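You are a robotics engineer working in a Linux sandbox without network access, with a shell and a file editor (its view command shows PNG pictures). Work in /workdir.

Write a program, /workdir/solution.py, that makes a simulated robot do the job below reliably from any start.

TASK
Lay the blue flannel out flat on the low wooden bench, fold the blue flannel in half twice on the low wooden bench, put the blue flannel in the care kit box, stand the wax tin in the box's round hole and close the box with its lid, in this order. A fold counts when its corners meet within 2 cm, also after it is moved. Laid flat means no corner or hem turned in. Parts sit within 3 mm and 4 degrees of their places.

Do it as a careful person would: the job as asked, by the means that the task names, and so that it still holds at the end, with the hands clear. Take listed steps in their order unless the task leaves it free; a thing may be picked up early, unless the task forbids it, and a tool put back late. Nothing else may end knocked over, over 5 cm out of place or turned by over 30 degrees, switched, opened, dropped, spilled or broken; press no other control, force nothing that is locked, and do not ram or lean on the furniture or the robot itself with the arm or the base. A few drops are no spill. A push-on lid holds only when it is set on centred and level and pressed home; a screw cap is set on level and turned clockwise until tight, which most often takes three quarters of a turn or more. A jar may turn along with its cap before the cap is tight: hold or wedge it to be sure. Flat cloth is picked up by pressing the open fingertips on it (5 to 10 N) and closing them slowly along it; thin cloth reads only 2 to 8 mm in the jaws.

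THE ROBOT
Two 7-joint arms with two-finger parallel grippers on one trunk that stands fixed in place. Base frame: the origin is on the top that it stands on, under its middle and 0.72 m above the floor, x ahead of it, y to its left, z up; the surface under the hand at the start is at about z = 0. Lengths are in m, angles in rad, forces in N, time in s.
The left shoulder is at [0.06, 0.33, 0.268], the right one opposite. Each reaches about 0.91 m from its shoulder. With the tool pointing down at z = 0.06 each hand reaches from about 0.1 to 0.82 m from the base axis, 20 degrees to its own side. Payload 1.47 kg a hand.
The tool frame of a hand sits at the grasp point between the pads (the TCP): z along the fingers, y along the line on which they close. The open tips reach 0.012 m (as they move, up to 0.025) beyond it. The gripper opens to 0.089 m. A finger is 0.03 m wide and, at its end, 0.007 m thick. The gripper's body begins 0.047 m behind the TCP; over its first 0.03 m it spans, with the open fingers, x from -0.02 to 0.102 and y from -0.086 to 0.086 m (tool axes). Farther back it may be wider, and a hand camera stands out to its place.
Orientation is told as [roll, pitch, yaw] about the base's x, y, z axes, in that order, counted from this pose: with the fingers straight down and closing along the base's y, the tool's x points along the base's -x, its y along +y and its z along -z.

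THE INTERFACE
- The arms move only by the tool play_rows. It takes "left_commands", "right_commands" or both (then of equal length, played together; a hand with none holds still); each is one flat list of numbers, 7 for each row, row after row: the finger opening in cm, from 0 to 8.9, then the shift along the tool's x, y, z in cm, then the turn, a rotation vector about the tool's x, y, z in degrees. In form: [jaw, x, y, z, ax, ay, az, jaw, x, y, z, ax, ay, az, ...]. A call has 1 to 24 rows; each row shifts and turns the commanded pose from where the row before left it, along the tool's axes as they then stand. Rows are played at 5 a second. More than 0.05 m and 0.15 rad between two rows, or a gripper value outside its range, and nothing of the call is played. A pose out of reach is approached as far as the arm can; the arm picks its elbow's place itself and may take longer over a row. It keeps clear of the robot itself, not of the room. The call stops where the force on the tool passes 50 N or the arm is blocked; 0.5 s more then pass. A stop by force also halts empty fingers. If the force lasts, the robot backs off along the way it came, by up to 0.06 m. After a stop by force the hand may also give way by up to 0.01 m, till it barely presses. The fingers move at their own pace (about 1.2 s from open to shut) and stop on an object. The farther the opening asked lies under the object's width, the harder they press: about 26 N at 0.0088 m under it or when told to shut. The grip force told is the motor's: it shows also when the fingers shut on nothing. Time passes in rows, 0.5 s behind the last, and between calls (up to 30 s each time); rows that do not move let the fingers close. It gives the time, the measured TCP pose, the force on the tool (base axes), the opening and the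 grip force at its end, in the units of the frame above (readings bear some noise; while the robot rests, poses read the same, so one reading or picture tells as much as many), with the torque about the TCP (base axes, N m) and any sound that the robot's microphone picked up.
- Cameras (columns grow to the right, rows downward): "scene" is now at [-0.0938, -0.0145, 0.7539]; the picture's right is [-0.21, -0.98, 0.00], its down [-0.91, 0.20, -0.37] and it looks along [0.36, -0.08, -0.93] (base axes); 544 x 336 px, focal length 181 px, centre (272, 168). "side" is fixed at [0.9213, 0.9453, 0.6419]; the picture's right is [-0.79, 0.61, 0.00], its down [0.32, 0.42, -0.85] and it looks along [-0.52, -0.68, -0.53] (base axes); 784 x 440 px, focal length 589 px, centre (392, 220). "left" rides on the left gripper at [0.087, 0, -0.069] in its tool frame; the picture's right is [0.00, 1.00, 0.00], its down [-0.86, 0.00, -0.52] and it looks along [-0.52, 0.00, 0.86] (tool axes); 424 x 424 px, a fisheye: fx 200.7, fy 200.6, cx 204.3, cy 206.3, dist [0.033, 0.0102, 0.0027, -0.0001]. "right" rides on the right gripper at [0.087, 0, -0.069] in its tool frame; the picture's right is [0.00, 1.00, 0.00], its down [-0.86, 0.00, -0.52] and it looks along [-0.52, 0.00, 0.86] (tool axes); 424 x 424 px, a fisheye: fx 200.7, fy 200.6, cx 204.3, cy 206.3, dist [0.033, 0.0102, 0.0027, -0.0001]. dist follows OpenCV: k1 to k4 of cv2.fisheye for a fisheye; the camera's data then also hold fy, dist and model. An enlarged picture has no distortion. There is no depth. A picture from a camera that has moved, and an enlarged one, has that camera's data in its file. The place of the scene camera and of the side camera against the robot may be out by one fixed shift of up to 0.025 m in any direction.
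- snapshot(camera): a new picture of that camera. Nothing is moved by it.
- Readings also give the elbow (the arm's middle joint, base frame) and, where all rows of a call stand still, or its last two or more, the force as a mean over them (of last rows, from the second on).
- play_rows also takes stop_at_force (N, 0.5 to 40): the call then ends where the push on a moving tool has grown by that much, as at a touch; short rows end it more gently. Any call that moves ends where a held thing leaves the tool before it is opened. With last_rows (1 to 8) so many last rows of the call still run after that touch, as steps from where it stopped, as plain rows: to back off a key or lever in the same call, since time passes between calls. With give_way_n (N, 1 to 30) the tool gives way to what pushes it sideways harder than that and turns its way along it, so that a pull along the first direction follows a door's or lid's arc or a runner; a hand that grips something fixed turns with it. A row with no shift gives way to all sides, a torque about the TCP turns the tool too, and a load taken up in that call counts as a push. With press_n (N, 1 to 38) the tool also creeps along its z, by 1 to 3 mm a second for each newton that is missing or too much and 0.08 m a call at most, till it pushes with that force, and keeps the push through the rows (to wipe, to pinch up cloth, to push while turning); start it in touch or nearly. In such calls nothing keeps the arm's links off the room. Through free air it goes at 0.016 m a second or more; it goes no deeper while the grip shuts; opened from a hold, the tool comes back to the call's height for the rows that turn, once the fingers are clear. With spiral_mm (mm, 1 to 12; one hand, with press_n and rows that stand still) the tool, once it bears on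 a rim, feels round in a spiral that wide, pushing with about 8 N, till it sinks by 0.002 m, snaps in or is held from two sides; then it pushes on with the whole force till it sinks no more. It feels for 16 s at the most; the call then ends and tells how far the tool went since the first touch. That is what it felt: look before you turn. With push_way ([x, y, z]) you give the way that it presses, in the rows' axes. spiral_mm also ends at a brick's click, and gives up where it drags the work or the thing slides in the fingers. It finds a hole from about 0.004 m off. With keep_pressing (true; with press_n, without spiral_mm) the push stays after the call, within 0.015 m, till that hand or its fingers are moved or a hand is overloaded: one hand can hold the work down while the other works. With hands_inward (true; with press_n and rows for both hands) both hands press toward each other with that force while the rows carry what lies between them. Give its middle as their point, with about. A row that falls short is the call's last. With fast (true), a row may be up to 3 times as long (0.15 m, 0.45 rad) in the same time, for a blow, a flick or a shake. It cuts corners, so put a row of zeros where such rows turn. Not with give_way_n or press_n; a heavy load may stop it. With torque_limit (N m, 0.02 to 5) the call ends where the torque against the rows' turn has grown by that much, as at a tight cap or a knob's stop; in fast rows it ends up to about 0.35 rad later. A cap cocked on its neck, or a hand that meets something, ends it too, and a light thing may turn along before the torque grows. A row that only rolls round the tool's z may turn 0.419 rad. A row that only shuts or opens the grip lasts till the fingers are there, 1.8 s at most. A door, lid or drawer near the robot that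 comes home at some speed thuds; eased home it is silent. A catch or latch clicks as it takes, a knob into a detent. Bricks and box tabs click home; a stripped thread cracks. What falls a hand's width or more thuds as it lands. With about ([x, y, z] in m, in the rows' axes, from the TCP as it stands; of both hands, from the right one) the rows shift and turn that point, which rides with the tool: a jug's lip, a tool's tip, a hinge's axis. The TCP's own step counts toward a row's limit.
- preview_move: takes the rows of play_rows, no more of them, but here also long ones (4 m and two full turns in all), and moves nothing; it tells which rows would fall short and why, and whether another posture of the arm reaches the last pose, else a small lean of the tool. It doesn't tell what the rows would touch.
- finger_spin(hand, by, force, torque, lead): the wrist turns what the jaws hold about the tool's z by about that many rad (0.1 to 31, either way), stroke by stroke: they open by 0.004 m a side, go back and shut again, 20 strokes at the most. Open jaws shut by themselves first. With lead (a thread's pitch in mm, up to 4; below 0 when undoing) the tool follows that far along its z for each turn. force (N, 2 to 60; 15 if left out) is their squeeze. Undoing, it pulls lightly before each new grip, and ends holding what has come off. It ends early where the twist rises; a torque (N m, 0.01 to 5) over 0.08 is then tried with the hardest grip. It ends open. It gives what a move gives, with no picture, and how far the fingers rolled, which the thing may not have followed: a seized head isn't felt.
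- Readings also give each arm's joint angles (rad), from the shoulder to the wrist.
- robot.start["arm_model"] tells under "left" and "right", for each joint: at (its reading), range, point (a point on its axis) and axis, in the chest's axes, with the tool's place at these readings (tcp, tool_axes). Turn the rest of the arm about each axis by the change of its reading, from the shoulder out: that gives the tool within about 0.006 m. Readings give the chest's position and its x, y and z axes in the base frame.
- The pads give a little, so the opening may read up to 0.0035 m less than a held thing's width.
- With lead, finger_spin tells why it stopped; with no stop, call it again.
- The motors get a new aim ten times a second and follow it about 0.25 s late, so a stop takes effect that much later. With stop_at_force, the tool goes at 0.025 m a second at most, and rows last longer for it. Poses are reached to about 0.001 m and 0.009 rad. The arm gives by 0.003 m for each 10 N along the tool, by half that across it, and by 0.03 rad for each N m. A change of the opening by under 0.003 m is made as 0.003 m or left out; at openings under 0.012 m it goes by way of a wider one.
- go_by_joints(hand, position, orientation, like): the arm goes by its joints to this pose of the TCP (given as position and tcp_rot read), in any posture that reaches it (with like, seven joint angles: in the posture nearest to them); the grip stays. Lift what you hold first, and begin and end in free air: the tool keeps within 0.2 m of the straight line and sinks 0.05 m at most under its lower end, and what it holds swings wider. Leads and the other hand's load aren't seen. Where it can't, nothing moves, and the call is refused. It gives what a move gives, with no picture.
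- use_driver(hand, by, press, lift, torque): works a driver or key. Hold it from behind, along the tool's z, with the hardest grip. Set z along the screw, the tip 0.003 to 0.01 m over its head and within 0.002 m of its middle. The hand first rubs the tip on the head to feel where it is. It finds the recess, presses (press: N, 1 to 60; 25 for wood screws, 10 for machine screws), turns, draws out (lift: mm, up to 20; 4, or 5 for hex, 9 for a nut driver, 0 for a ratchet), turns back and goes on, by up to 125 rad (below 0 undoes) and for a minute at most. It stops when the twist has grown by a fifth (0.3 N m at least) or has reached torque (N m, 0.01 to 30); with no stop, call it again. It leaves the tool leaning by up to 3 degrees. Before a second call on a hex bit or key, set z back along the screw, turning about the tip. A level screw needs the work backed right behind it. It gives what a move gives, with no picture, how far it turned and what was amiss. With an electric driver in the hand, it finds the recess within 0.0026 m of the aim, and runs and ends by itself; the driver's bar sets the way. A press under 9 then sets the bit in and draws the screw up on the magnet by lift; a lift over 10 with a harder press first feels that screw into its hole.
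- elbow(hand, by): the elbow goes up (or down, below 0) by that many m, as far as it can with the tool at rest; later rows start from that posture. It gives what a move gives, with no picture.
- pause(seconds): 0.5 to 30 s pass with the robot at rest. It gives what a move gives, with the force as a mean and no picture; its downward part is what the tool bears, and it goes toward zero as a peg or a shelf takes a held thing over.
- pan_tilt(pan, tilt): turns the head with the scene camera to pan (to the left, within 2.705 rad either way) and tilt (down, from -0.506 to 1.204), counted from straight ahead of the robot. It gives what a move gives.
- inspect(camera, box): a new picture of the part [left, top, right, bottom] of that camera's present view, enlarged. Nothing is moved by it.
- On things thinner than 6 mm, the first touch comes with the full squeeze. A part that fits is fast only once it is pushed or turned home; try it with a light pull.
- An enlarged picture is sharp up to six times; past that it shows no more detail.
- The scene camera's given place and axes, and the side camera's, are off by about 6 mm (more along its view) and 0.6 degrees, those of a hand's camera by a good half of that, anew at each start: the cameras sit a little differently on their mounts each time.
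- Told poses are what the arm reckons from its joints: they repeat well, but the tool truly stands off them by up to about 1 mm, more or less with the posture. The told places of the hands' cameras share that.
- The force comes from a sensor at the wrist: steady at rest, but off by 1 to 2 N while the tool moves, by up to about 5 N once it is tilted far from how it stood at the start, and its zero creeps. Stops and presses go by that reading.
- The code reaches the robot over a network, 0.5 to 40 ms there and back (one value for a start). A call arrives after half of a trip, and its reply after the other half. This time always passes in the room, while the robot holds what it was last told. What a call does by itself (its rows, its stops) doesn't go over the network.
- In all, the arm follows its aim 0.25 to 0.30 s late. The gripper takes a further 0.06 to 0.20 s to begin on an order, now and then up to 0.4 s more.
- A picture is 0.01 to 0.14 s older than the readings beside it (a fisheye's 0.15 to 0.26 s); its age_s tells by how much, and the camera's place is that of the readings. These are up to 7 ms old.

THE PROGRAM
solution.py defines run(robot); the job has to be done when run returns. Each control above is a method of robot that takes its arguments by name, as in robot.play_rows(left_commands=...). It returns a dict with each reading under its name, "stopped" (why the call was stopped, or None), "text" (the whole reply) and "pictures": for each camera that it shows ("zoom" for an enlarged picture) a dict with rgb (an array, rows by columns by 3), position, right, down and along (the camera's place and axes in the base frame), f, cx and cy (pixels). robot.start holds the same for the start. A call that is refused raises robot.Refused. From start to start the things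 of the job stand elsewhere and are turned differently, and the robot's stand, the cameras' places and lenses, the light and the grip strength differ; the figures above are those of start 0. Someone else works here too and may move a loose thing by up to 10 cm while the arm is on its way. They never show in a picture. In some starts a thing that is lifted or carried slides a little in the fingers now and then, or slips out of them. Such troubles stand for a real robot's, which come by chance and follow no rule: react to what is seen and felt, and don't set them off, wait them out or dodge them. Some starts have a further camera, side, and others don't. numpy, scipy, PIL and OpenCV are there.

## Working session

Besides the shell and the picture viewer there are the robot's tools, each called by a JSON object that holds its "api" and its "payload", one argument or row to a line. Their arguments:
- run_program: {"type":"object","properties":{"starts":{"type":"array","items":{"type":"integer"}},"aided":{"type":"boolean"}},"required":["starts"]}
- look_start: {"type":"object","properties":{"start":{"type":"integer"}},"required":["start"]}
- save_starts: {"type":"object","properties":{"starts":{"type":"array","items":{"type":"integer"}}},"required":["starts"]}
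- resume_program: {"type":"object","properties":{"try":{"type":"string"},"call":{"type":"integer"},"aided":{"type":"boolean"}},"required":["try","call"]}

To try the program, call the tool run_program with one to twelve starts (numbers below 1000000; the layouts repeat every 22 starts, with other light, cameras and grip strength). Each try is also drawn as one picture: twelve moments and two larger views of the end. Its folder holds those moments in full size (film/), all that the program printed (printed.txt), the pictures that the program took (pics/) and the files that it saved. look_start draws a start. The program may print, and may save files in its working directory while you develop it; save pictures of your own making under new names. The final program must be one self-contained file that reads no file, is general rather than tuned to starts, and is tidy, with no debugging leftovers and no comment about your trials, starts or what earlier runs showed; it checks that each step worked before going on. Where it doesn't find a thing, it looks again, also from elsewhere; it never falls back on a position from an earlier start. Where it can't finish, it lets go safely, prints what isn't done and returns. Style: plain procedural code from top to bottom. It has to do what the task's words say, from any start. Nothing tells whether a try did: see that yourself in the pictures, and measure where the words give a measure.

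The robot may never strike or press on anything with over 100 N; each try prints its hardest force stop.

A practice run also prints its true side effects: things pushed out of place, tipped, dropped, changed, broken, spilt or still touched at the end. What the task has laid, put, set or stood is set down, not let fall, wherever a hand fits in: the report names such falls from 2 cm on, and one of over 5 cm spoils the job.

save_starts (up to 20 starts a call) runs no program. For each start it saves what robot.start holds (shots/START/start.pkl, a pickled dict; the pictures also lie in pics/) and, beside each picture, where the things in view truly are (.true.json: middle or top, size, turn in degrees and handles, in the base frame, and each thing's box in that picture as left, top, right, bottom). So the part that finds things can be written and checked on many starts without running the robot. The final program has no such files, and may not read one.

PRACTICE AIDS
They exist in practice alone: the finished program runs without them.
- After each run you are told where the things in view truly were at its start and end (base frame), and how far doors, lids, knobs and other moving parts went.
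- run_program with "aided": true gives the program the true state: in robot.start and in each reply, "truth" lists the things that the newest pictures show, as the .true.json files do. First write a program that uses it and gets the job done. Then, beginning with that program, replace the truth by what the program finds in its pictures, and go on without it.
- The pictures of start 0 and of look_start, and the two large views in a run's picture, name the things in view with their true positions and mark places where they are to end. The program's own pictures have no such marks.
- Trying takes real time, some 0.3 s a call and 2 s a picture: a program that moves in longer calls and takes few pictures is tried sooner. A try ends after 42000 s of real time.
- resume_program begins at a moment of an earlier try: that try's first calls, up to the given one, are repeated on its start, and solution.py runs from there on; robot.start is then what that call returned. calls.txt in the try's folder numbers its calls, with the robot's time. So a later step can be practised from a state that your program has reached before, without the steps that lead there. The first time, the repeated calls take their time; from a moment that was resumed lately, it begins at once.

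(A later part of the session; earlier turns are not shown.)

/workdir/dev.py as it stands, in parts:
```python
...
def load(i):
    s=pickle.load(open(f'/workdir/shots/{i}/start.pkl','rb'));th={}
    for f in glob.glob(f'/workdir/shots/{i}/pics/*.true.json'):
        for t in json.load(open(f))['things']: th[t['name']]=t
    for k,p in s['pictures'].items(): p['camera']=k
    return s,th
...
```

```bash
cd /workdir; for s in 9 18 19 21 15; do echo == $s; grep -A3 -E "fell short|stopped" runs/008_start$s/log.txt | grep -v -E "^ *(File|raise|part|\^|Traceback|--)" | cut -c1-260 | head -24; done
```

```text
== 9
[ 134.3  1276] stopped stopped in row 3 (left hand): the arm was blocked (upper arm on the other arm); the commanded pose is now the measured one
[ 137.2  1289] fell short left [ 0.3571  0.4735  0.2    -3.1852 -0.      0.      0.    ] clock: 137.2
left_position: [0.3561, 0.4739, 0.1985]
left_tcp_rot: [0.0, 0.0, 3.096]
left_wrist_force: [0.0, -0.4, -0.1]
<run_path>.Trouble: a hand was stopped on its way: the left hand fell short

[ 143.1  1310] fell short left [-0.0705  0.0324  0.126  -6.7141 -0.      0.      0.089 ] clock: 143.1
left_position: [0.2002, 0.3124, 0.1342]
left_tcp_rot: [0.003, 0.004, 1.812]
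left_wrist_force: [-0.3, -0.2, -0.1]
<run_path>.Trouble: a hand was stopped on its way: the left hand fell short

[ 147.7  1329] rough [0.6909 0.2521 0.015 ] 0.7774186
[ 147.7  1329] fit [0.6884 0.2541 0.7847 0.044  0.     0.    ] 176 176 bias 0.23 scatter 1.25
[ 170.3  1431] stopped stopped in row 6 (left hand): the force on the tool changed by as much as was asked; the commanded pose now lies on the row's line, as far along as the tool got
[ 170.3  1431] lid touch 0.0067 left [ 0.6928  0.2423  0.0597 -2.347  -0.0028 -0.0029  0.    ] F [-0.8, -0.1, -1.5] w 0.0241 27.7 q [-2.307, -1.1, 1.993, 1.365, 1.007, 1.3, 0.443]
[ 178.2  1474] stopped stopped in row 3 (left hand): it sank and bears again, or is held from two sides; the commanded pose is now the measured one
[ 178.2  1474] ['head pan, tilt: [0.304, 1.197]', 'stops so far: 1', 'stopped in row 3 (left hand): it sank and bears again, or is held from two sides; the commanded pose is now the measured one']
[ 178.2  1474] lid spiral left [ 0.6933  0.248   0.0527 -2.3461 -0.0125 -0.0199  0.    ] F [-0.4, -0.5, -1.6] w 0.0241 27.6 q [-2.304, -1.101, 1.995, 1.398, 1.031, 1.271, 0.417]
[ 183.2  1493] fit [ 0.6926  0.2471  0.7697  0.053  -0.0078 -0.0021] 88 88 bias 0.01 scatter 0.25
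[ 183.2  1493] check lid lid on share 0.99 err mm [0.6 1.1] deg 0.1 z 0.053 [-0.0078 -0.0021] true [0.692, 0.246, 0.059] 1
== 18
[ 281.8  2550] stopped stopped in row 2 (left hand): the force on the tool changed by as much as was asked; the commanded pose now lies on the row's line, as far along as the tool got
[ 281.8  2550] Traceback (most recent call last):
<run_path>.Trouble: stopped in row 2 (left hand): the force on the tool changed by as much as was asked; the commanded pose now lies on the row's line, as far along as the tool got

[ 286.3  2571] rough [0.6835 0.2515 0.015 ] 0.75311935
[ 286.3  2571] fit [0.6865 0.2552 0.7854 0.044  0.     0.    ] 176 176 bias 0.55 scatter 1.12
[ 290.0  2580] fell short left [ 0.1754 -0.2442  0.206  -2.3561 -0.      0.      0.089 ] clock: 290.0
left_position: [0.1922, -0.2239, 0.2316]
left_tcp_rot: [0.005, 0.0, -2.363]
left_wrist_force: [-0.1, -0.6, -1.0]
<run_path>.Trouble: a hand was stopped on its way: the left hand fell short

[ 293.3  2588] fell short left [ 0.1923 -0.224   0.1    -2.363   0.      0.      0.07  ] clock: 293.3
left_position: [0.1922, -0.2239, 0.2301]
left_tcp_rot: [0.005, 0.0, -2.361]
left_wrist_force: [0.0, -0.5, -0.4]
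== 19
[ 280.4  2520] fell short left [ 0.1798 -0.257   0.206  -2.3289 -0.      0.      0.089 ] clock: 280.4
left_position: [0.193, -0.2414, 0.2292]
left_tcp_rot: [-0.002, 0.002, -2.33]
left_wrist_force: [0.0, 0.2, 0.4]
<run_path>.Trouble: a hand was stopped on its way: the left hand fell short

[ 283.8  2527] fell short left [ 0.193  -0.2413  0.1    -2.33    0.      0.      0.07  ] clock: 283.8
left_position: [0.1927, -0.2412, 0.2232]
left_tcp_rot: [-0.002, 0.002, -2.332]
left_wrist_force: [-0.2, 0.5, 0.2]
== 21
[  78.8   695] stopped stopped in row 1 (right hand): the held thing left the tool; the commanded pose is now the measured one
[  78.8   695] span 0.276 [-0.11 -0.07 -0.   -0.   -0.18  0.21  0.21]
[  78.8   697] taut true [[0.628, 0.073, 0.001], [0.696, 0.106, 0.09], [0.592, 0.109, 0.309], [0.641, 0.149, 0.072]] 0.317 0.14
[  91.9   819] straightened left [-0.819, -0.646, 0.846, 2.759, 0.595, 0.935, 1.108] [np.float64(-0.44996184703842657), -0.45, 0, 2.5, 0, 1.1, np.float64(1.1216308065513667)] [-0.449, -0.478, -0.003, 2.503, 0.0, 1.115, 1.121] [ 0.3572  0.4736  0.1997 -1.57   -
[ 130.0  1277] stopped stopped in row 15 (left hand): the held thing left the tool; the commanded pose is now the measured one
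[ 131.7  1305] span 0.228 [0.18]
[ 131.7  1306] taut true [[0.397, -0.085, 0.319], [0.416, -0.12, 0.059], [0.426, -0.009, 0.001], [0.352, -0.054, 0.176]] 0.329 0.11
[ 143.8  1438] straightened right [0.731, 0.265, 0.628, 2.086, -0.208, 0.85, 1.48] [np.float64(-0.6019368071166302), -0.45, 0, 2.5, 0, 1.1, np.float64(-0.6035224606755065)] [-0.581, -0.471, -0.023, 2.491, -0.005, 1.127, -0.602] [ 0.3319 -0.5168  0.2016 -3.14  
[ 162.4  1600] fell short left [ 0.3703 -0.105   0.1    -3.3284 -0.      0.      0.04  ] clock: 162.4
left_position: [0.3714, -0.0749, 0.1312]
left_tcp_rot: [0.012, 0.001, 2.953]
left_wrist_force: [-1.3, 10.5, 6.4]
[ 163.6  1614] stopped stopped in row 1 (right hand): the force on the tool changed by as much as was asked (hand on the other arm); the commanded pose now lies on the row's line, as far along as the tool got
[ 170.7  1643] stopped stopped in row 3 (left hand): the force on the tool passed its limit at 50 N (the readings are from after the stop) (hand on the other arm); the commanded pose is now the measured one
[ 171.6  1646] stopped stopped in row 2 (left hand): the force on the tool passed its limit at 61 N (the readings are from after the stop) (hand on the other arm); the commanded pose is now the measured one
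[ 171.6  1646] Traceback (most recent call last):
<run_path>.Trouble: a hand was stopped on its way: stopped in row 2 (left hand): the force on the tool passed its limit at 61 N (the readings are from after the stop) (hand on the other arm); the commanded pose is now the measured one

[ 173.9  1654] fell short left [ 0.3696 -0.0701  0.1    -3.3553  0.      0.      0.07  ] clock: 173.9
left_position: [0.3703, -0.0753, 0.1455]
left_tcp_rot: [0.054, 0.01, 2.895]
left_wrist_force: [-14.2, 5.8, 40.4]
[ 174.7  1657] stopped stopped in row 2 (right hand): the force on the tool passed its limit at 50 N (the readings are from after the stop) (hand on the other arm); the commanded pose is now the measured one
[ 174.7  1657] Traceback (most recent call last):
== 15
[ 351.7  3063] fell short left [ 0.3554  0.3954  0.12   -2.276   0.0043 -0.0011  0.    ] clock: 351.7
left_position: [0.3594, 0.4017, 0.072]
left_tcp_rot: [-0.002, 0.002, -2.274]
left_wrist_force: [0.6, 0.4, -0.3]
[ 358.5  3106] fell short left [ 0.3595  0.4018  0.1    -2.274   0.      0.      0.07  ] clock: 358.5
left_position: [0.3592, 0.4012, 0.0626]
left_tcp_rot: [-0.002, 0.002, -2.274]
left_wrist_force: [0.2, 0.8, 0.2]
[ 376.9  3160] stopped stopped in row 2 (left hand): the arm was blocked (arm near the other arm); the commanded pose is now the measured one
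[ 393.5  3223] straightened right [-1.606, -0.073, 2.461, 2.29, 0.063, 0.794, -2.318] [np.float64(-0.598339900975051), -0.45, 0, 2.5, 0, 1.1, np.float64(-2.491932554564844)] [-0.628, -0.471, 0.028, 2.499, 0.012, 1.117, -2.503] [ 0.3329 -0.516   0.1993 -1.248  
[ 395.3  3229] smooth true [[0.315, 0.077, 0.001], [0.522, 0.268, 0.001], [0.354, 0.462, 0.003], [0.161, 0.249, 0.002]] 0.82 0.021
[ 395.3  3229] Traceback (most recent call last):
[ 416.1  3289] stopped stopped in row 5 (left hand): the held thing left the tool; the commanded pose is now the measured one
[ 416.1  3289] Traceback (most recent call last):
<run_path>.Trouble: stopped in row 5 (left hand): the held thing left the tool; the commanded pose is now the measured one

[ 417.0  3292] stopped stopped in row 1 (left hand): the force on the tool changed by as much as was asked; the commanded pose now lies on the row's line, as far along as the tool got
[ 422.4  3309] rough [0.6879 0.2517 0.015 ] 0.6435805
[ 422.4  3309] fit [0.6848 0.2555 0.7955 0.044  0.     0.    ] 176 176 bias 0.2 scatter 1.05
[ 422.4  3309] check box box share 0.77 err mm [-1.2  0.5] deg 0.6 z 0.044 [0. 0.] true [0.686, 0.255, 0.022] 0
[ 439.9  3362] fell short left [ 0.8038  0.377   0.28   -5.4877  0.      0.      0.    ] clock: 439.9
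left_position: [0.7306, 0.3044, 0.2801]
left_tcp_rot: [-0.003, 0.002, 0.962]
left_wrist_force: [-0.3, 0.7, -1.9]
```

```bash
cd /workdir; cat src/find.py src/plan.py src/clothvis.py
```

```text
# ---------------------------------------------------------------- looking for things

SWEEPS = ([(0.69, 0.27), (0.47, 0.05), (0.25, -0.17)], [(0.3, 0.45), (0.55, -0.05), (0.22, 0.02)])
MIDDLE = np.array([0.45, 0.05])
FINDERS = {"box": (rough_box, fit_box, 0.33), "lid": (rough_lid, fit_lid, 0.3), "tin": (rough_tin, fit_tin, 0.22)}


def sweep(k):
    """Pictures of the whole bench, from high up."""
    TAG[0] = "sweep"
    return [look_down(xy, 0.42, -2.4, ahead=0.04) for xy in SWEEPS[k % 2]]


def search(name, pics=None):
    """The rough place of a thing, wherever on the bench it is."""
    for k in range(4):
        pics = pics or sweep(k)
        if name == "flannel":
            views = [view for view in (cloth_view(pic, pic["position"], 0.45) for pic in pics) if view]
            place = max(views, key=lambda view: view["area"] * (1 + view["whole"]))["centre"] if views else None
        else:
            place = FINDERS[name][0](pics, MIDDLE, 0.55)
        if place is not None:
            return place
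        pics = None
    raise Trouble("the %s is nowhere to be seen" % name)


def locate(name, yaw=None, **offsets):
    """Measures the box, the lid or the tin from right above it; returns that picture."""
    rough, fit, height = FINDERS[name]
    for _ in range(5):
        TAG[0] = name
        pic = look_down(AT[name], height, yaw, **offsets)
        place = rough([pic], AT[name], 0.3)
        if place is None:
            AT[name] = search(name)
            continue
        place, share = fit([pic], place)
        moved, AT[name] = np.linalg.norm(place[:2] - AT[name][:2]), place
        check(name, place, share)
        if moved < 0.03 and share > 0.5:
            return pic
    raise Trouble("could not measure the " + name)


def see_flannel(height, tag="flannel"):
    """A view of the whole flannel from above."""
    straighten()
    for _ in range(5):
        TAG[0] = tag
        view = cloth_view(look_down(AT["flannel"], height), AT["flannel"])
        if view is None:
            AT["flannel"] = search("flannel")
            continue
        AT["flannel"] = (view["outline"].min(0) + view["outline"].max(0)) / 2
        if view["whole"]:
            return view
        height = min(height + 0.05, 0.45)
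    raise Trouble("could not see the whole flannel")


def circle_flannel(outline):
    """Plain and enlarged pictures of the flannel from four sides."""
    centre, radius = cv2.minEnclosingCircle(outline.astype(np.float32))
    centre, height = np.array(centre), np.clip(2 * radius + 0.05, 0.28, 0.4)
    toward = angle_of(centre - SHOULDER["left"])
    turns = toward - 1.0 - 0.95 * np.arange(4)
    around = np.c_[outline + 0.02 * (outline - centre) / radius, np.zeros(len(outline))]
    plain, close = [], []
    for yaw, ahead, aside, higher in zip(turns, (0.07, 0.04, 0.03, 0.08), (0.06, -0.06, 0.06, -0.06), (0.04, 0, 0, 0.04)):
        TAG[0] = "survey"
        plain.append(look_down(centre, height + higher, yaw, ahead=ahead, aside=aside))
        TAG[0] = "close"
        close.append(enlarged(plain[-1], around))
    return plain, close


def survey():
    """Finds all four things and how the left camera sits. Returns the enlarged pictures of the flannel."""
    straighten(0.2)
    pics = sweep(0)
    learn_bench(pics)
    AT["flannel"] = search("flannel", pics)
    plain, close = circle_flannel(see_flannel(0.33, "heap")["outline"])
    if not calibrate("left", plain + pics, AT["flannel"]):
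        raise Trouble("could not find how the camera sits")
    ROBOT["bench pictures"] = plain
    for name in FINDERS:
        AT[name] = FINDERS[name][1](pics + plain, search(name, pics))[0]
        check(name, AT[name], 1)
    return close

# ---------------------------------------------------------------- where to work

AT = {}                          # where the things were last seen


def rectangle(centre, yaw, size):
    """Corners, counter-clockwise."""
    a, b = heading(yaw) * size[0] / 2, left_of(heading(yaw)) * size[1] / 2
    return np.asarray(centre)[:2] + np.array([a + b, b - a, -a - b, a - b])


def outside(shape, other):
    """How far the points of other lie beyond the best-parting edge of a convex, counter-clockwise shape."""
    edges = np.roll(shape, -1, -2) - shape
    edges = edges / np.linalg.norm(edges, axis=-1, keepdims=True)
    return cross(other[..., None, :, :] - shape[..., :, None, :], edges[..., :, None, :]).min(-1).max(-1)


def inside(shape, other):
    """How far all points of other lie within a convex, counter-clockwise shape."""
    edges = np.roll(shape, -1, 0) - shape
    return (cross(edges[:, None], other[..., None, :, :] - shape[:, None]) / np.linalg.norm(edges, axis=1)[:, None]).min((-2, -1))


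def shapes_gap(a, b):
    return np.maximum(outside(a, b), outside(b, a))


def things():
    """The outlines of all that stands on the bench but the flannel."""
    return [rectangle(AT["box"], AT["box"][2], BOX), rectangle(AT["lid"], AT["lid"][2], BOX), rectangle(AT["tin"], 0, (2 * TIN_RADIUS,) * 2),
            rectangle((0, 0), 0, (0.18, 0.12))] + [rectangle(SHOULDER[hand], 0, (0.13, 0.13)) for hand in HANDS]


def clearance(shapes):
    """How far convex shapes stay from the things on the bench, and inside the part of it that those things mark out."""
    bench = cv2.convexHull(np.vstack(things()).astype(np.float32))[:, 0].astype(float)
    return np.min([0.02 + inside(bench, shapes)] + [shapes_gap(shapes, thing) for thing in things()], 0)


def finger_room(p):
    """The gap between the fingers of a hand that stands on the bench and the things on it."""
    return min(shapes_gap(rectangle(p, p[3], (0.03, p[6] + 0.02)), thing) for thing in things())


def work_place(trailing):
    """Where to lay the flannel: its middle and the direction from the right hand to the left. trailing is +1 where the
    flannel is to lie to the left of that direction, else -1."""
    x, y, yaw = (g.ravel() for g in np.meshgrid(np.arange(0.24, 0.56, 0.01), np.arange(-0.3, 0.31, 0.01), np.radians(np.arange(0, 181, 7.5))))
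    centre, across = np.stack([x, y], 1), heading(yaw).T * SIDE / 2
    ahead = left_of(across)
    front, rear = (1.2, 1.0) if trailing > 0 else (1.0, 1.2)
    room = clearance(centre[:, None] + np.stack([across + front * ahead, front * ahead - across, -across - rear * ahead, across - rear * ahead], 1))
    back = trailing * ahead
    arms = np.min([pair_room(centre + 0.9 * across + k * back, centre - 0.9 * across + k * back) for k in (1.2, -0.9)], 0)
    for hand, sign in zip(HANDS, (1, -1)):
        arms = np.minimum(arms, 0.645 - np.linalg.norm(centre + 0.9 * sign * across + 1.3 * back - SHOULDER[hand], axis=1))
    best = (np.minimum(room, arms + 0.015) + 0.1 * np.minimum(arms, 0.05) + 0.1 * np.minimum(room, 0.05)).argmax()
    log("work place", centre[best], np.degrees(yaw[best]), "room", room[best], "arms", arms[best])
    return centre[best], heading(yaw[best])

# ---------------------------------------------------------------- seeing the flannel

def tints(image):
    """Logarithms of green to red and of blue to green: colour, whatever the brightness."""
    image = cv2.GaussianBlur(image, (0, 0), 0.8) + 3
    return np.log(image[..., 1] / image[..., 0]), np.log(image[..., 2] / image[..., 1])


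def cloth_mask(image, valid, least_blue=-0.13):
    """The flannel in a top view: the bluish patch that holds the most plain blue."""
    green, blue = tints(image)
    core = valid & (blue > 0.03) & (green + blue > 0.15) & (image[..., 2] > 25)
    loose = (valid & (blue > least_blue) & (green + blue > -0.12)).astype(np.uint8)
    count, labels = cv2.connectedComponents(cv2.morphologyEx(loose, cv2.MORPH_OPEN, np.ones((2, 2))) & loose, connectivity=4)
    votes = np.bincount(labels[core], minlength=count)
    votes[0] = 0
    if votes.max() < 300:
        return np.zeros_like(loose)
    mask = cv2.dilate((labels == votes.argmax()).astype(np.uint8), np.ones((3, 3))) & loose
    outlines = cv2.findContours(mask, cv2.RETR_EXTERNAL, cv2.CHAIN_APPROX_NONE)[0]
    return cv2.drawContours(np.zeros_like(mask), [max(outlines, key=cv2.contourArea)], -1, 1, cv2.FILLED)


def outline_of(mask, points):
    """The outline of a mask in the base frame, counter-clockwise, a point every millimetre."""
    cells = max(cv2.findContours(mask, cv2.RETR_EXTERNAL, cv2.CHAIN_APPROX_NONE)[0], key=len)[:, 0]
    line = gaussian_filter1d(points[cells[:, 1], cells[:, 0], :2], 1.0, axis=0, mode="wrap")
    if cross(line, np.roll(line, -1, 0)).sum() < 0:
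        line = line[::-1]
    line = np.vstack([line, line[:1]])
    run = np.r_[0, np.cumsum(np.linalg.norm(np.diff(line, axis=0), axis=1))]
    at = np.arange(0, run[-1], 0.001)
    return np.stack([np.interp(at, run, line[:, 0]), np.interp(at, run, line[:, 1])], 1)


def cross(a, b):
    return a[..., 0] * b[..., 1] - a[..., 1] * b[..., 0]


def unit(v):
    return np.asarray(v, float) / (np.linalg.norm(v) + 1e-12)


def fit_line(points):
    """Middle, direction (from the first point to the last) and scatter of a run of points."""
    middle = points.mean(0)
    _, spread, axes = np.linalg.svd(points - middle, full_matrices=False)
    return middle, axes[0] * np.sign(axes[0] @ (points[-1] - points[0])), spread[1] / np.sqrt(len(points))


def meet(p, d, q, e):
    return p + d * cross(q - p, e) / (cross(d, e) + 1e-12)


def cloth_view(pic, centre, half=0.3, z=0.002):
    """What one picture shows of the flannel, or None."""
    image, valid, points = top_view(pic, centre, half, z)
    mask = cloth_mask(image, valid)
    if mask.sum() < 3000:
        return None
    rim = cv2.erode(valid.astype(np.uint8), np.ones((7, 7)), borderValue=0) == 0
    return {"pic": pic, "z": z, "image": image, "mask": mask, "points": points, "rim": rim, "outline": outline_of(mask, points),
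            "whole": not (mask.astype(bool) & rim).any(), "area": mask.sum() * 1e-6, "centre": points[mask > 0][:, :2].mean(0)}


def sample(view, grid, xy):
    cells = np.round((np.asarray(xy) - view["points"][0, 0, :2]) / 0.001).astype(int).clip(0, len(grid) - 1)
    return grid[cells[..., 0], cells[..., 1]]


def tips_of(view):
    """The pointed places of the outline, with what tells a true corner from the end of a fold."""
    line = view["outline"]
    count = len(line)
    back, ahead = line - np.roll(line, 9, 0), np.roll(line, -9, 0) - line
    turn = np.arctan2(cross(back, ahead), (back * ahead).sum(1))
    shade = cv2.GaussianBlur(np.log(view["image"][..., 2] + 8), (0, 0), 1.5)
    slope = np.hypot(*np.gradient(shade))
    depth = cv2.distanceTransform(view["mask"], cv2.DIST_L2, 3)
    tips = []
    for k in np.flatnonzero((turn > 0.65) & (turn == maximum_filter1d(turn, 17, mode="wrap"))):
        if sample(view, view["rim"], line[k]):
            continue
        sides = []
        for way in (1, -1):
            middle, direction, scatter = fit_line(line[(k + way * np.arange(3, 17)) % count])
            straight = 16
            for length in range(20, 64, 4):
                longer = fit_line(line[(k + way * np.arange(3, length + 1)) % count])
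                if longer[2] > 0.0006:
                    break
                straight = length
                if length <= 32:
                    middle, direction, scatter = longer
            sides.append((middle, direction, straight))
        (p, d, run_d), (q, e, run_e) = sides
        point = meet(p, d, q, e)
        blunt = np.linalg.norm(point - line[k])
        if blunt > 0.008:
            point = line[k]
        inside = (np.linalg.norm(view["points"][..., :2] - point, axis=-1) < 0.035) & (depth > 4)
        tips.append({"point": point, "inward": unit(d + e), "angle": np.degrees(np.arccos(np.clip(d @ e, -1, 1))), "blunt": blunt,
                     "straight": sorted([run_d, run_e]), "creased": np.percentile(slope[inside], 90) if inside.sum() > 20 else 0.1,
                     "along": k})
    return tips


def corners_of(view):
    """The four corners of a flannel that lies squarely, counter-clockwise, each from the two edges next to it."""
    line = view["outline"]
    rough = cv2.boxPoints(cv2.minAreaRect((line * 1000).astype(np.float32))).astype(float) / 1000
    if cross(rough[1] - rough[0], rough[2] - rough[1]) < 0:
        rough = rough[::-1]
    corners = []
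    for k in range(4):
        ways = [unit(rough[(k + 1) % 4] - rough[k]), unit(rough[k - 1] - rough[k])]
        edges = []
        for way, inward in (ways, ways[::-1]):
            along, inside = (line - rough[k]) @ way, (line - rough[k]) @ inward
            near = (along > 0.018) & (along < 0.07) & (inside < np.minimum(0.8 * along, 0.035))
            edges.append(fit_line(line[near])[:2] if near.sum() > 15 else (rough[k], way))
        point = meet(*edges[0], *edges[1])
        corners.append(point if np.linalg.norm(point - rough[k]) < 0.05 else rough[k])
    return np.array(corners)
```

```bash
cd /workdir; grep -n "V\[\|V.update\|V\.get" runs/007_start4/solution.py | cut -c1-230; awk '/^def spread/,/^def smooth/' runs/007_start4/solution.py | cut -c1-220
```

```text
649:        if not pinch({hand: grip}, rows=V["rows"]):
668:        end_yaw = yaw + wrap(angle_of(-sign * across) - yaw) + wrap(angle_of(along) - angle_of(across)) - sign * trailing * V["splay"]
669:        pull = max(V["pull"] - np.linalg.norm(left - right), 0) * sign * across * (hand == first)
684:    take_corner(first, tips[first], paths[first][0][3], V["first"], False)
686:    take_corner(second, tips[second], paths[second][1][3], V["second"], True)
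717:    if V["unpinch"]:
718:        play({hand: [measured(hand)] * 3 + list(np.linspace(measured(hand), changed(measured(hand), jaw=0.04), 4)[1:]) for hand in HANDS}, press_n=V["unpinch"])
759:    empty = pinch({hand: path[0] for hand, path in paths.items()}, rows=V["rows"])
840:    V.update(pull=(0.24, 0.265)[k % 2], splay=0.78, rows=(4, 2)[k // 2 % 2], unpinch=(0, 3)[k // 6], first=[(0.03, 0.014), (0.04, 0.018), (0.05, 0.022)],
843:    log(k, V); print(k, V["pull"], V["rows"], V["unpinch"], V["second"][0], V["lean"], V["two"], V["carry"])
874:        at = fold({"left": mids[j] - 0.012 * along, "right": mids[j - 2] + 0.012 * along}, way, 0.045, V["lean"], 0.05, "f1")
880:        points = {"left": c.mean(0) + V["two"][0] * across}
881:        at = fold(points, way2, V["two"][1], V["lean"], 0.05, "f2")
886:        if V["carry"] == "corner":
892:            point = mids[((mids - mid) @ way2 * (-1 if V["carry"] == "hem" else 1)).argmax()]
894:            outer = 0.004 if V["carry"] == "crease_in" else -0.006
911:        pinch({"left": path[0]}, rows=V["rows"])
def spread_plan(tips, first, things):
    left, right = (tips[hand]["point"] for hand in HANDS)
    across = unit(left - right)
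    trailing = 1 if cross(across, tips["body"] - (left + right) / 2) > 0 else -1
    centre, along = work_place(things, trailing)
    back = trailing * left_of(along)
    line = centre - back * (SIDE / 2 - 0.012)
    start = line + back * (SIDE - 0.012 + 0.04)
    paths = {}
    for hand, sign in zip(HANDS, (1, -1)):
        tip = tips[hand]
        point, yaw = tip["point"] + 0.015 * tip["inward"], angle_of(tip["inward"])
        end_yaw = yaw + wrap(angle_of(-sign * across) - yaw) + wrap(angle_of(along) - angle_of(across)) - sign * trailing * V["splay"]
        pull = max(V["pull"] - np.linalg.norm(left - right), 0) * sign * across * (hand == first)
        near = -sign * across * max(np.linalg.norm(left - right) - 0.25, 0) / 2
        taking = [pose(point, 0.007, yaw, 0.03), pose(point + pull, 0.06, yaw, 0), pose(point + pull, 0.06, yaw, 0)] if hand == first else \
                 [pose(point, 0.6, yaw, 0.04), pose(point, 0.1, yaw, 0.04), pose(point, 0.007, yaw, 0.04)]
        paths[hand] = taking + [pose(point + pull + near - 0.01 * sign * across, 0.12, yaw, 0), pose(start + sign * along * 0.105, SIDE + 0.015, end_yaw, 0),
                                pose(start + sign * along * 0.125, SIDE + 0.015, end_yaw, 0), pose(line + sign * along * 0.125, 0.01, end_yaw, 0)]
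    return best_turns(paths), centre, along, back, start, line


def spread(tips, first, plan):
    """Takes the flannel by two corners, pulls its edge straight and lays it out."""
    paths, centre, along, back, start, line = plan
    second = HANDS[first == "left"]
    log("gap", way_gap(paths["left"], paths["right"]), [wrist_room(h, paths[h]) for h in HANDS])
    travel({first: changed(paths[first][0], z=0.1), second: parked(second, paths[second][1])})
    take_corner(first, tips[first], paths[first][0][3], V["first"], False)
    move({first: [changed(measured(first), z=0.03), paths[first][1]]}, step=0.02)
    take_corner(second, tips[second], paths[second][1][3], V["second"], True)
    spy("heap pinch", np.r_[(measured("left")[:2] + measured("right")[:2]) / 2, 0.03], 0.2)
    ends = {hand: measured(hand) for hand in HANDS}
    mid = (ends["left"][:2] + ends["right"][:2]) / 2
    apart = np.linalg.norm(ends["left"][:2] - ends["right"][:2])
    stopped = move({hand: [changed(p, xy=mid + (p[:2] - mid) * min(apart - 0.02, 0.21) / apart, z=0.12), leaned(hand, paths[hand][4])] for hand, p in ends.items()}, step=[0.025, 0.04])
    if stopped:
        raise Trouble(stopped)
    show("up")
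    pulls = []
    rest = (np.array(ROBOT["right_wrist_force"]) - ROBOT["left_wrist_force"])[:2] @ along / 2
    for half in np.arange(0.114, 0.15, 0.004):
        stopped = move({hand: leaned(hand, changed(paths[hand][4], xy=start + sign * along * half)) for hand, sign in zip(HANDS, (1, -1))})
        pulls.append((np.array(ROBOT["right_wrist_force"]) - ROBOT["left_wrist_force"])[:2] @ along / 2)
        if stopped:
            raise Trouble(stopped)
        if pulls[-1] > 0.7:
            break
    log("span", 2 * half, rest, np.round(pulls, 2))
    STAT.append("span%.0f" % (2000 * half))
    half -= 0.002 * (pulls[-1] > 1.5)
    spy("taut", np.r_[start, 0.2], 0.32)
    for hand, sign in zip(HANDS, (1, -1)):
        top, side = paths[hand][4], sign * along * half
        paths[hand] = [leaned(hand, changed(top, xy=start + side, z=SIDE - 0.005)), changed(top, xy=line + back * 0.04 + side, z=0.02),
                       changed(top, xy=line + side, z=0.006)]
    stopped = move(paths, step=0.03)
    if stopped:
        raise Trouble(stopped)
    show("laid")
    spy("laid", np.r_[centre, 0.03], 0.25)
    if V["unpinch"]:
        play({hand: [measured(hand)] * 3 + list(np.linspace(measured(hand), changed(measured(hand), jaw=0.04), 4)[1:]) for hand in HANDS}, press_n=V["unpinch"])
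    let_go(HANDS, 0.04, -0.01 * back)
    spy("laid free", np.r_[centre, 0.03], 0.25)
    return centre


def smooth(corners, which, press, stroke):
```

```bash
cd /workdir; head -c 1500 runs/008_start18/calls.txt; echo; grep -B1 go_by runs/008_start*/calls.txt | cut -c1-110 | head -24; python3 - <<'E'
import pickle
s=pickle.load(open('/workdir/shots/0/start.pkl','rb'))
import json
print(json.dumps(s['arm_model']['left'])[:1500])
E
```

```text
1 2.5 s play_rows
2 3.8 s go_by_joints
3 5.3 s go_by_joints
4 7.7 s play_rows
5 7.7 s snapshot
6 9.6 s play_rows
7 9.6 s snapshot
8 11.6 s play_rows
9 11.6 s snapshot
10 15.4 s play_rows
11 17.5 s go_by_joints
12 19.9 s play_rows
13 19.9 s snapshot
14 21.3 s play_rows
15 21.3 s snapshot
16 21.3 s inspect
17 22.8 s play_rows
18 22.8 s snapshot
19 22.8 s inspect
20 24.5 s play_rows
21 24.5 s snapshot
22 24.5 s inspect
23 26.0 s play_rows
24 26.0 s snapshot
25 26.0 s inspect
26 31.0 s play_rows
27 32.0 s go_by_joints
28 34.1 s play_rows
29 34.1 s snapshot
30 36.7 s play_rows
31 37.6 s play_rows
32 39.9 s play_rows
33 47.8 s play_rows
34 48.9 s pause
35 50.0 s pause
36 51.5 s play_rows
37 53.9 s play_rows
38 53.9 s snapshot
39 54.2 s inspect
40 55.1 s play_rows
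41 56.1 s play_rows
42 58.3 s play_rows
43 66.0 s play_rows
44 68.6 s play_rows
45 70.1 s play_rows
46 71.2 s play_rows
47 71.2 s snapshot
48 71.3 s inspect
49 72.5 s play_rows
50 73.6 s play_rows
51 75.9 s play_rows
52 83.8 s play_rows
53 84.9 s pause
54 86.0 s pause
55 87.7 s play_rows
56 89.6 s play_rows
57 90.3 s play_rows
58 91.1 s play_rows
59 91.8 s play_rows
60 92.5 s play_rows
61 92.5 s inspect
62 96.5 s play_rows
63 99.0 s play_rows
64 100.7 s play_rows
65 103.4 s play_rows
66 104.6 s go_by_joints
67 106.8 s play_rows
68 106.8 s snapshot
69 110.1 s play_rows
70 111.0 s play_rows
71 114.1 s play_rows
72 122.0 s play_rows
73 123.1 s pause
74 124.2 s pause
75 126.7 s play_rows
76 128.4 s play_rows
77 130.7 s play_ro
runs/008_start0/calls.txt-1 3.0 s play_rows
runs/008_start0/calls.txt:2 4.3 s go_by_joints
runs/008_start0/calls.txt:3 6.1 s go_by_joints
--
runs/008_start0/calls.txt-10 16.3 s play_rows
runs/008_start0/calls.txt:11 18.4 s go_by_joints
--
runs/008_start0/calls.txt-26 33.2 s play_rows
runs/008_start0/calls.txt:27 35.0 s go_by_joints
--
runs/008_start0/calls.txt-57 91.3 s play_rows
runs/008_start0/calls.txt:58 92.9 s go_by_joints
--
runs/008_start0/calls.txt-87 148.5 s play_rows
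runs/008_start0/calls.txt:88 150.5 s go_by_joints
--
runs/008_start0/calls.txt-114 202.0 s play_rows
runs/008_start0/calls.txt:115 203.7 s go_by_joints
--
runs/008_start14/calls.txt-1 3.2 s play_rows
runs/008_start14/calls.txt:2 4.4 s go_by_joints
runs/008_start14/calls.txt:3 6.7 s go_by_joints
--
runs/008_start14/calls.txt-10 16.8 s play_rows
{"at": [-0.99536, -0.39776, 0.5133, 2.16613, 0.20054, 1.32732, 2.57803], "range": [[-3.05433, 3.05433], [-2.02458, 2.05949], [-3.05433, 3.05433], [-0.05236, 3.15905], [-3.05433, 3.05433], [-1.65806, 3.10669], [-3.05433, 3.05433]], "point": [[0.06, 0.33, 0.0], [0.06, 0.33, 0.0], [-0.0018, 0.2348, 0.2702], [0.0428, 0.2561, 0.2879], [0.3474, 0.4306, 0.2803], [0.3474, 0.4306, 0.2803], [0.4121, 0.4712, 0.1836]], "axis": [[0.0, 0.0, -1.0], [-0.8389, 0.5442, 0.0], [0.2108, 0.325, -0.9219], [-0.4845, 0.8539, 0.1902], [-0.8212, -0.5188, 0.2376], [-0.5348, 0.845, -0.0033], [-0.0049, 0.0009, 1.0]], "slides": [false, false, false, false, false, false, false], "tcp": [0.4128, 0.4711, 0.0338], "tool_axes": [[-1.0, -0.0008, -0.0049], [-0.0008, 1.0, -0.0009], [0.0049, -0.0009, -1.0]]}
```

```bash
cd /workdir; for s in 6 15 20 0 14 18; do echo == $s; awk '/check tin tin |rough.*0.031/{f=1} f' runs/008_start$s/log.txt | grep -v -E "^ *(File|raise|part|\^|Traceback|--|$|must|pic|locate|return|~)" | tail -n 32 | grep -v " rough \| fit " | cut -c1-210 | tail -n 17; done
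```

```text
== 6
[ 326.4  3067] check tin tin share 0.90 err mm [0.3 0. ] deg -0.0 z 0.031 [0. 0.] true [0.157, -0.056, 0.016] 0
[ 326.4  3068] check tin tin close share 1.00 err mm [0.5 0.1] deg -0.0 z 0.031 [0. 0.] true [0.157, -0.056, 0.016] 0
[ 331.7  3080] grasped left [ 0.1581 -0.0556  0.0133 -3.4832 -0.0025  0.0019  0.    ] F [-0.2, 0.3, 0.6] w 0.0515 22.2 q [0.609, 0.182, 0.684, 2.512, -0.234, 0.499, 1.148]
[ 334.6  3089] stopped stopped in row 5 (left hand): the held thing left the tool; the commanded pose is now the measured one
[ 334.6  3089] Traceback (most recent call last):
    travel({"left": leaned("left", look_pose(xy, height, yaw, jaw=jaw, **offsets)), "right": parked("right", measured("right"))}, rest=2)
<run_path>.Trouble: a hand was stopped on its way: stopped in row 5 (left hand): the held thing left the tool; the commanded pose is now the measured one
[ 347.9  3121] check box box share 0.77 err mm [ 2.2 -0.4] deg -0.0 z 0.044 [0. 0.] true [0.721, 0.219, 0.022] 0
[ 351.0  3130] check lid lid share 0.99 err mm [1.7 0.6] deg -0.2 z 0.01 [0. 0.] true [0.31, -0.206, 0.018] 0
[ 353.1  3135] check lid lid close share 0.93 err mm [2.1 0.1] deg -0.2 z 0.01 [0. 0.] true [0.31, -0.206, 0.018] 0
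[ 357.0  3143] grasped left [ 0.3121 -0.2057  0.0142 -3.5462 -0.0008 -0.0018  0.    ] F [-0.5, -0.2, 0.5] w 0.024 23.1 q [0.829, 0.677, 0.358, 1.698, -0.305, 0.82, 0.918]
[ 363.9  3163] held [0.7231 0.2184 3.9315 0.096  0.     0.    ] 1.0 hand [ 0.7213  0.2197  0.101  -2.353  -0.0014 -0.0085  0.    ]
[ 363.9  3163] check lid lid held share 1.00 err mm [ 3.1 -0.6] deg 0.3 z 0.096 [0. 0.] true [0.72, 0.219, 0.105] 0
[ 363.9  3163] goal [ 0.7215  0.2199  0.053  -2.3579 -0.0014 -0.0085  0.    ]
[ 367.4  3172] stopped stopped in row 8 (left hand): the force on the tool changed by as much as was asked; the commanded pose now lies on the row's line, as far along as the tool got
[ 367.4  3172] lid touch -0.0004 left [ 0.7218  0.2197  0.0526 -2.353   0.     -0.0028  0.    ] F [-0.1, -0.1, -1.2] w 0.024 23.2 q [0.175, 0.859, -0.016, 1.211, 0.012, 1.068, 0.948]
[ 371.9  3183] check lid lid on share 0.97 err mm [1.  0.1] deg 0.1 z 0.0478 [0.0082 0.0028] true [0.721, 0.219, 0.056] 0
== 15
left hand out of reach, approached as far as the arm can: row 1 (row 1: the arm is stretched; short by 0.028 m and 0.035 rad)
right_position: [0.3322, -0.5168, 0.2254]
right_tcp_rot: [-0.002, 0.0, -1.248]
right_wrist_force: [0.9, 0.0, 0.9]
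right_torque: [0.0, 0.11, 0.0]
right_grip_width: 0.0704
right_grasp_force: 0.0
right_joint angles: [-0.614, -0.476, 0.014, 2.499, 0.005, 1.119, -2.499]
right_elbow: [-0.0109, -0.2789, 0.5529]
left joints allow a turn about the tool's z of: [0.873, -5.236]
chest position: [0.0001, -0.0, 0.2681]
chest axes: [[1.0, 0.0, -0.0001], [0.0, 1.0, 0.0], [0.0001, 0.0, 1.0]]
head pan, tilt: [0.311, 1.197]
stops so far: 1
[ 439.9  3362] Traceback (most recent call last):
<run_path>.Trouble: the left hand fell short
[ 448.6  3392] stopped stopped in row 11 (left hand): the force on the tool changed by as much as was asked; the commanded pose now lies on the row's line, as far along as the tool got
== 20
[ 310.8  2547] check tin tin close share 0.97 err mm [1.1 0.5] deg -0.0 z 0.031 [0. 0.] true [0.13, -0.08, 0.016] 0
[ 316.1  2560] grasped left [ 0.1319 -0.0795  0.0133 -3.6932  0.0017 -0.001   0.    ] F [-0.8, -0.5, 0.5] w 0.0507 28.0 q [0.504, 0.293, 0.859, 2.431, -0.429, 0.559, 1.161]
[ 320.6  2577] check box box share 0.80 err mm [ 0.4 -0.5] deg 0.3 z 0.044 [0. 0.] true [0.686, 0.184, 0.022] 0
[ 322.5  2584] hole [0.6163 0.2543 0.     0.01   0.     0.    ] 1.0 from box [0.6125 0.2567 0.01  ]
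[ 327.8  2604] stopped stopped in row 8 (left hand): the force on the tool changed by as much as was asked; the commanded pose now lies on the row's line, as far along as the tool got
[ 327.8  2604] tin touch 0.0002 left [ 0.6161  0.254   0.0182 -3.9182 -0.0014 -0.0014  0.    ] F [-0.4, -0.7, 0.0] w 0.0507 27.6 q [-0.117, 0.565, 0.279, 1.852, -0.216, 0.752, -0.497]
[ 332.1  2618] check tin tin stood share 1.00 err mm [ 1.1 -0.2] deg -0.0 z 0.036 [0. 0.] true [0.615, 0.255, 0.021] 0
[ 334.2  2624] check box box share 0.85 err mm [0.5 0.3] deg 0.5 z 0.044 [0. 0.] true [0.686, 0.184, 0.022] 0
[ 337.9  2636] check lid lid share 0.83 err mm [1.8 0.3] deg 0.4 z 0.01 [0. 0.] true [0.244, -0.212, 0.018] 0
[ 340.8  2644] check lid lid close share 0.75 err mm [ 0.6 -0.9] deg 0.4 z 0.01 [0. 0.] true [0.244, -0.212, 0.018] 0
[ 344.8  2654] grasped left [ 0.2448 -0.2132  0.0145 -4.0052  0.0015 -0.0079  0.    ] F [-0.6, 0.0, -0.1] w 0.0241 27.0 q [0.724, 0.693, 0.604, 1.773, -0.52, 0.84, 0.714]
[ 351.8  2680] held [0.689  0.1819 0.797  0.095  0.     0.    ] 0.96875 hand [ 0.6868  0.1834  0.1    -5.4902  0.0042  0.0014  0.    ]
[ 351.8  2680] check lid lid held share 0.97 err mm [ 1.  -2.1] deg -0.3 z 0.095 [0. 0.] true [0.688, 0.184, 0.103] 2
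[ 351.8  2680] goal [ 0.6842  0.1857  0.053  -5.4936  0.0042  0.0014  0.    ]
[ 355.2  2692] stopped stopped in row 8 (left hand): the force on the tool changed by as much as was asked; the commanded pose now lies on the row's line, as far along as the tool got
[ 355.2  2692] lid touch 0.0010 left [ 0.6848  0.1846  0.054  -5.4992  0.0021  0.0021  0.    ] F [-0.6, -0.5, -2.4] w 0.0241 28.0 q [-0.248, 0.876, 0.7, 1.377, -0.592, 1.101, -1.815]
[ 359.7  2705] check lid lid on share 0.99 err mm [-0.9 -1.1] deg 0.2 z 0.0494 [ 0.014  -0.0097] true [0.686, 0.185, 0.056] 0
== 0
[ 275.0  2519] tin touch 0.0078 left [ 0.6157  0.2543  0.0258 -3.9252  0.0042  0.0014  0.    ] F [-0.1, 0.0, 0.4] w 0.0499 24.0 q [-0.101, 0.548, 0.262, 1.85, -0.199, 0.77, -0.515]
[ 292.2  2585] ['chest position: [0.0002, 0.0001, 0.268]', 'chest axes: [[1.0, 0.0, 0.0002], [0.0, 1.0, 0.0001], [-0.0002, -0.0001, 1.0]]', 'head pan, tilt: [-0.215, 1.194]']
[ 292.2  2585] tin spiral left [ 0.6194  0.2552  0.0228 -3.9182  0.0022 -0.0049  0.    ] F [-0.6, 6.2, 8.3] w 0.0499 24.1 q [-0.094, 0.56, 0.253, 1.841, -0.199, 0.759, -0.511]
[ 296.9  2600] check tin tin stood share 0.75 err mm [-6.9  1.6] deg -0.0 z 0.036 [0. 0.] true [0.618, 0.254, 0.021] 0
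[ 299.7  2608] check box box share 0.72 err mm [1.  0.1] deg -0.5 z 0.044 [0. 0.] true [0.688, 0.183, 0.022] 0
[ 302.8  2617] check lid lid share 0.99 err mm [ 2.2 -2.1] deg 0.4 z 0.01 [0. 0.] true [0.263, -0.256, 0.018] 0
[ 304.9  2623] check lid lid close share 0.88 err mm [ 2.2 -3.4] deg 0.4 z 0.01 [0. 0.] true [0.263, -0.256, 0.018] 0
[ 310.2  2638] grasped left [ 0.265  -0.2594  0.0147 -2.251  -0.0003 -0.0036  0.    ] F [-0.5, 0.8, 0.6] w 0.024 26.3 q [0.974, 0.773, 0.339, 1.525, -0.307, 0.894, 2.307]
[ 317.3  2664] held [0.686  0.1843 0.7968 0.0979 0.     0.    ] 0.84375 hand [ 0.6902  0.182   0.1029 -2.365  -0.0001 -0.0071  0.    ]
[ 317.3  2664] check lid lid held share 0.84 err mm [-5.   2.3] deg -0.3 z 0.0979 [0. 0.] true [0.691, 0.182, 0.1] 0
[ 317.3  2664] goal [ 0.6931  0.1808  0.053  -2.3846 -0.0002 -0.0071  0.    ]
[ 319.7  2672] stopped stopped in row 3 (left hand): the force on the tool changed by as much as was asked; the commanded pose now lies on the row's line, as far along as the tool got
[ 319.7  2672] lid touch 0.0115 left [ 0.6933  0.1801  0.0645 -2.382  -0.0008 -0.0035  0.    ] F [0.4, 0.3, -1.3] w 0.024 25.8 q [0.113, 0.766, 0.169, 1.346, -0.136, 1.037, 1.065]
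[ 337.1  2739] stopped stopped in row 3 (left hand): it sank and bears again, or is held from two sides; the commanded pose is now the measured one
[ 337.1  2739] ['chest axes: [[1.0, 0.0, 0.0], [0.0, 1.0, 0.0], [0.0, 0.0, 1.0]]', 'head pan, tilt: [-0.215, 1.194]', 'stopped in row 3 (left hand): it sank and bears again, or is held from two sides; the comma
[ 337.1  2739] lid spiral left [ 0.6879  0.1807  0.0549 -2.388   0.0055 -0.0044  0.    ] F [0.2, 0.3, 0.7] w 0.024 26.1 q [0.126, 0.757, 0.154, 1.388, -0.133, 1.004, 1.063]
[ 342.5  2752] check lid lid on share 0.99 err mm [ 0.7 -1. ] deg 0.3 z 0.0474 [0.0001 0.0008] true [0.688, 0.181, 0.056] 0
== 14
[ 321.4  2763] check tin tin share 0.68 err mm [511.4 346.1] deg -0.0 z 0.031 [0. 0.] true [0.133, -0.009, 0.016] 0
[ 323.3  2767] check tin tin share 0.53 err mm [580.5 158.9] deg -0.0 z 0.031 [0. 0.] true [0.133, -0.009, 0.016] 0
[ 325.0  2772] check tin tin share 0.62 err mm [514.2 350.1] deg -0.0 z 0.031 [0. 0.] true [0.133, -0.009, 0.016] 0
[ 326.7  2777] check tin tin share 0.38 err mm [580.4 161.1] deg -0.0 z 0.031 [0. 0.] true [0.133, -0.009, 0.016] 0
[ 328.3  2781] check tin tin share 0.60 err mm [511.9 347. ] deg -0.0 z 0.031 [0. 0.] true [0.133, -0.009, 0.016] 0
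[ 328.3  2781] Traceback (most recent call last):
<run_path>.Trouble: could not measure the tin
[ 333.3  2793] check box box share 0.79 err mm [-0.3  0.2] deg 0.2 z 0.044 [0. 0.] true [0.686, 0.254, 0.022] 0
[ 336.4  2803] check lid lid share 0.94 err mm [ 0.7 -0.2] deg 0.6 z 0.01 [0. 0.] true [0.234, -0.159, 0.018] 0
[ 338.5  2809] check lid lid close share 1.00 err mm [ 0.2 -0.6] deg 0.6 z 0.01 [0. 0.] true [0.234, -0.159, 0.018] 0
[ 342.8  2823] grasped left [ 0.234  -0.16    0.015  -4.0732 -0.0032 -0.0024  0.    ] F [0.0, -0.7, 0.0] w 0.0239 20.9 q [0.565, 0.569, 0.702, 2.018, -0.541, 0.742, 0.667]
[ 349.9  2852] held [0.6872 0.252  3.9276 0.0967 0.     0.    ] 0.9333333333333333 hand [ 0.6865  0.2532  0.1017 -2.355  -0.0007 -0.0035  0.    ]
[ 349.9  2852] check lid lid held share 0.93 err mm [ 1.2 -1. ] deg 0.0 z 0.0967 [0. 0.] true [0.686, 0.253, 0.105] 0
[ 349.9  2852] goal [ 0.6849  0.2555  0.053  -2.3522 -0.0007 -0.0035  0.    ]
[ 353.4  2881] stopped stopped in row 8 (left hand): the force on the tool changed by as much as was asked; the commanded pose now lies on the row's line, as far along as the tool got
[ 353.4  2881] lid touch -0.0001 left [ 0.6855  0.2551  0.0529 -2.349  -0.0014 -0.0028  0.    ] F [0.6, -0.7, -1.3] w 0.0239 21.2 q [-0.077, 0.716, 0.258, 1.485, -0.204, 0.965, 1.03]
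[ 357.9  2899] check lid lid on share 1.00 err mm [ 0.3 -0.3] deg 0.3 z 0.048 [0.0047 0.0065] true [0.685, 0.255, 0.056] 0
== 18
left_grasp_force: 0.0
left_joint angles: [0.654, 0.461, 0.853, 1.595, -0.365, 1.25, 2.351]
left_elbow: [0.1639, 0.201, 0.5149]
left hand out of reach, approached as far as the arm can: row 2 (row 2: the arm would meet the other arm; short by 0.034 m and 0.0 rad)
right_position: [0.3321, -0.5171, 0.1923]
right_tcp_rot: [-0.002, 0.0, -2.419]
right_wrist_force: [-0.1, -0.2, 0.4]
right_torque: [0.01, 0.01, 0.01]
right_grip_width: 0.0701
right_grasp_force: 0.1
right_joint angles: [-0.405, -0.445, -0.185, 2.569, -0.093, 1.016, -1.246]
right_elbow: [-0.0168, -0.3078, 0.5551]
left joints allow a turn about the tool's z of: [1.396, -0.349]
right joints allow a turn about the tool's z of: [0.524, -2.618]
chest position: [-0.0001, 0.0001, 0.2679]
chest axes: [[1.0, 0.0, 0.0], [0.0, 1.0, 0.0], [0.0, 0.0, 1.0]]
head pan, tilt: [0.358, 1.199]
```

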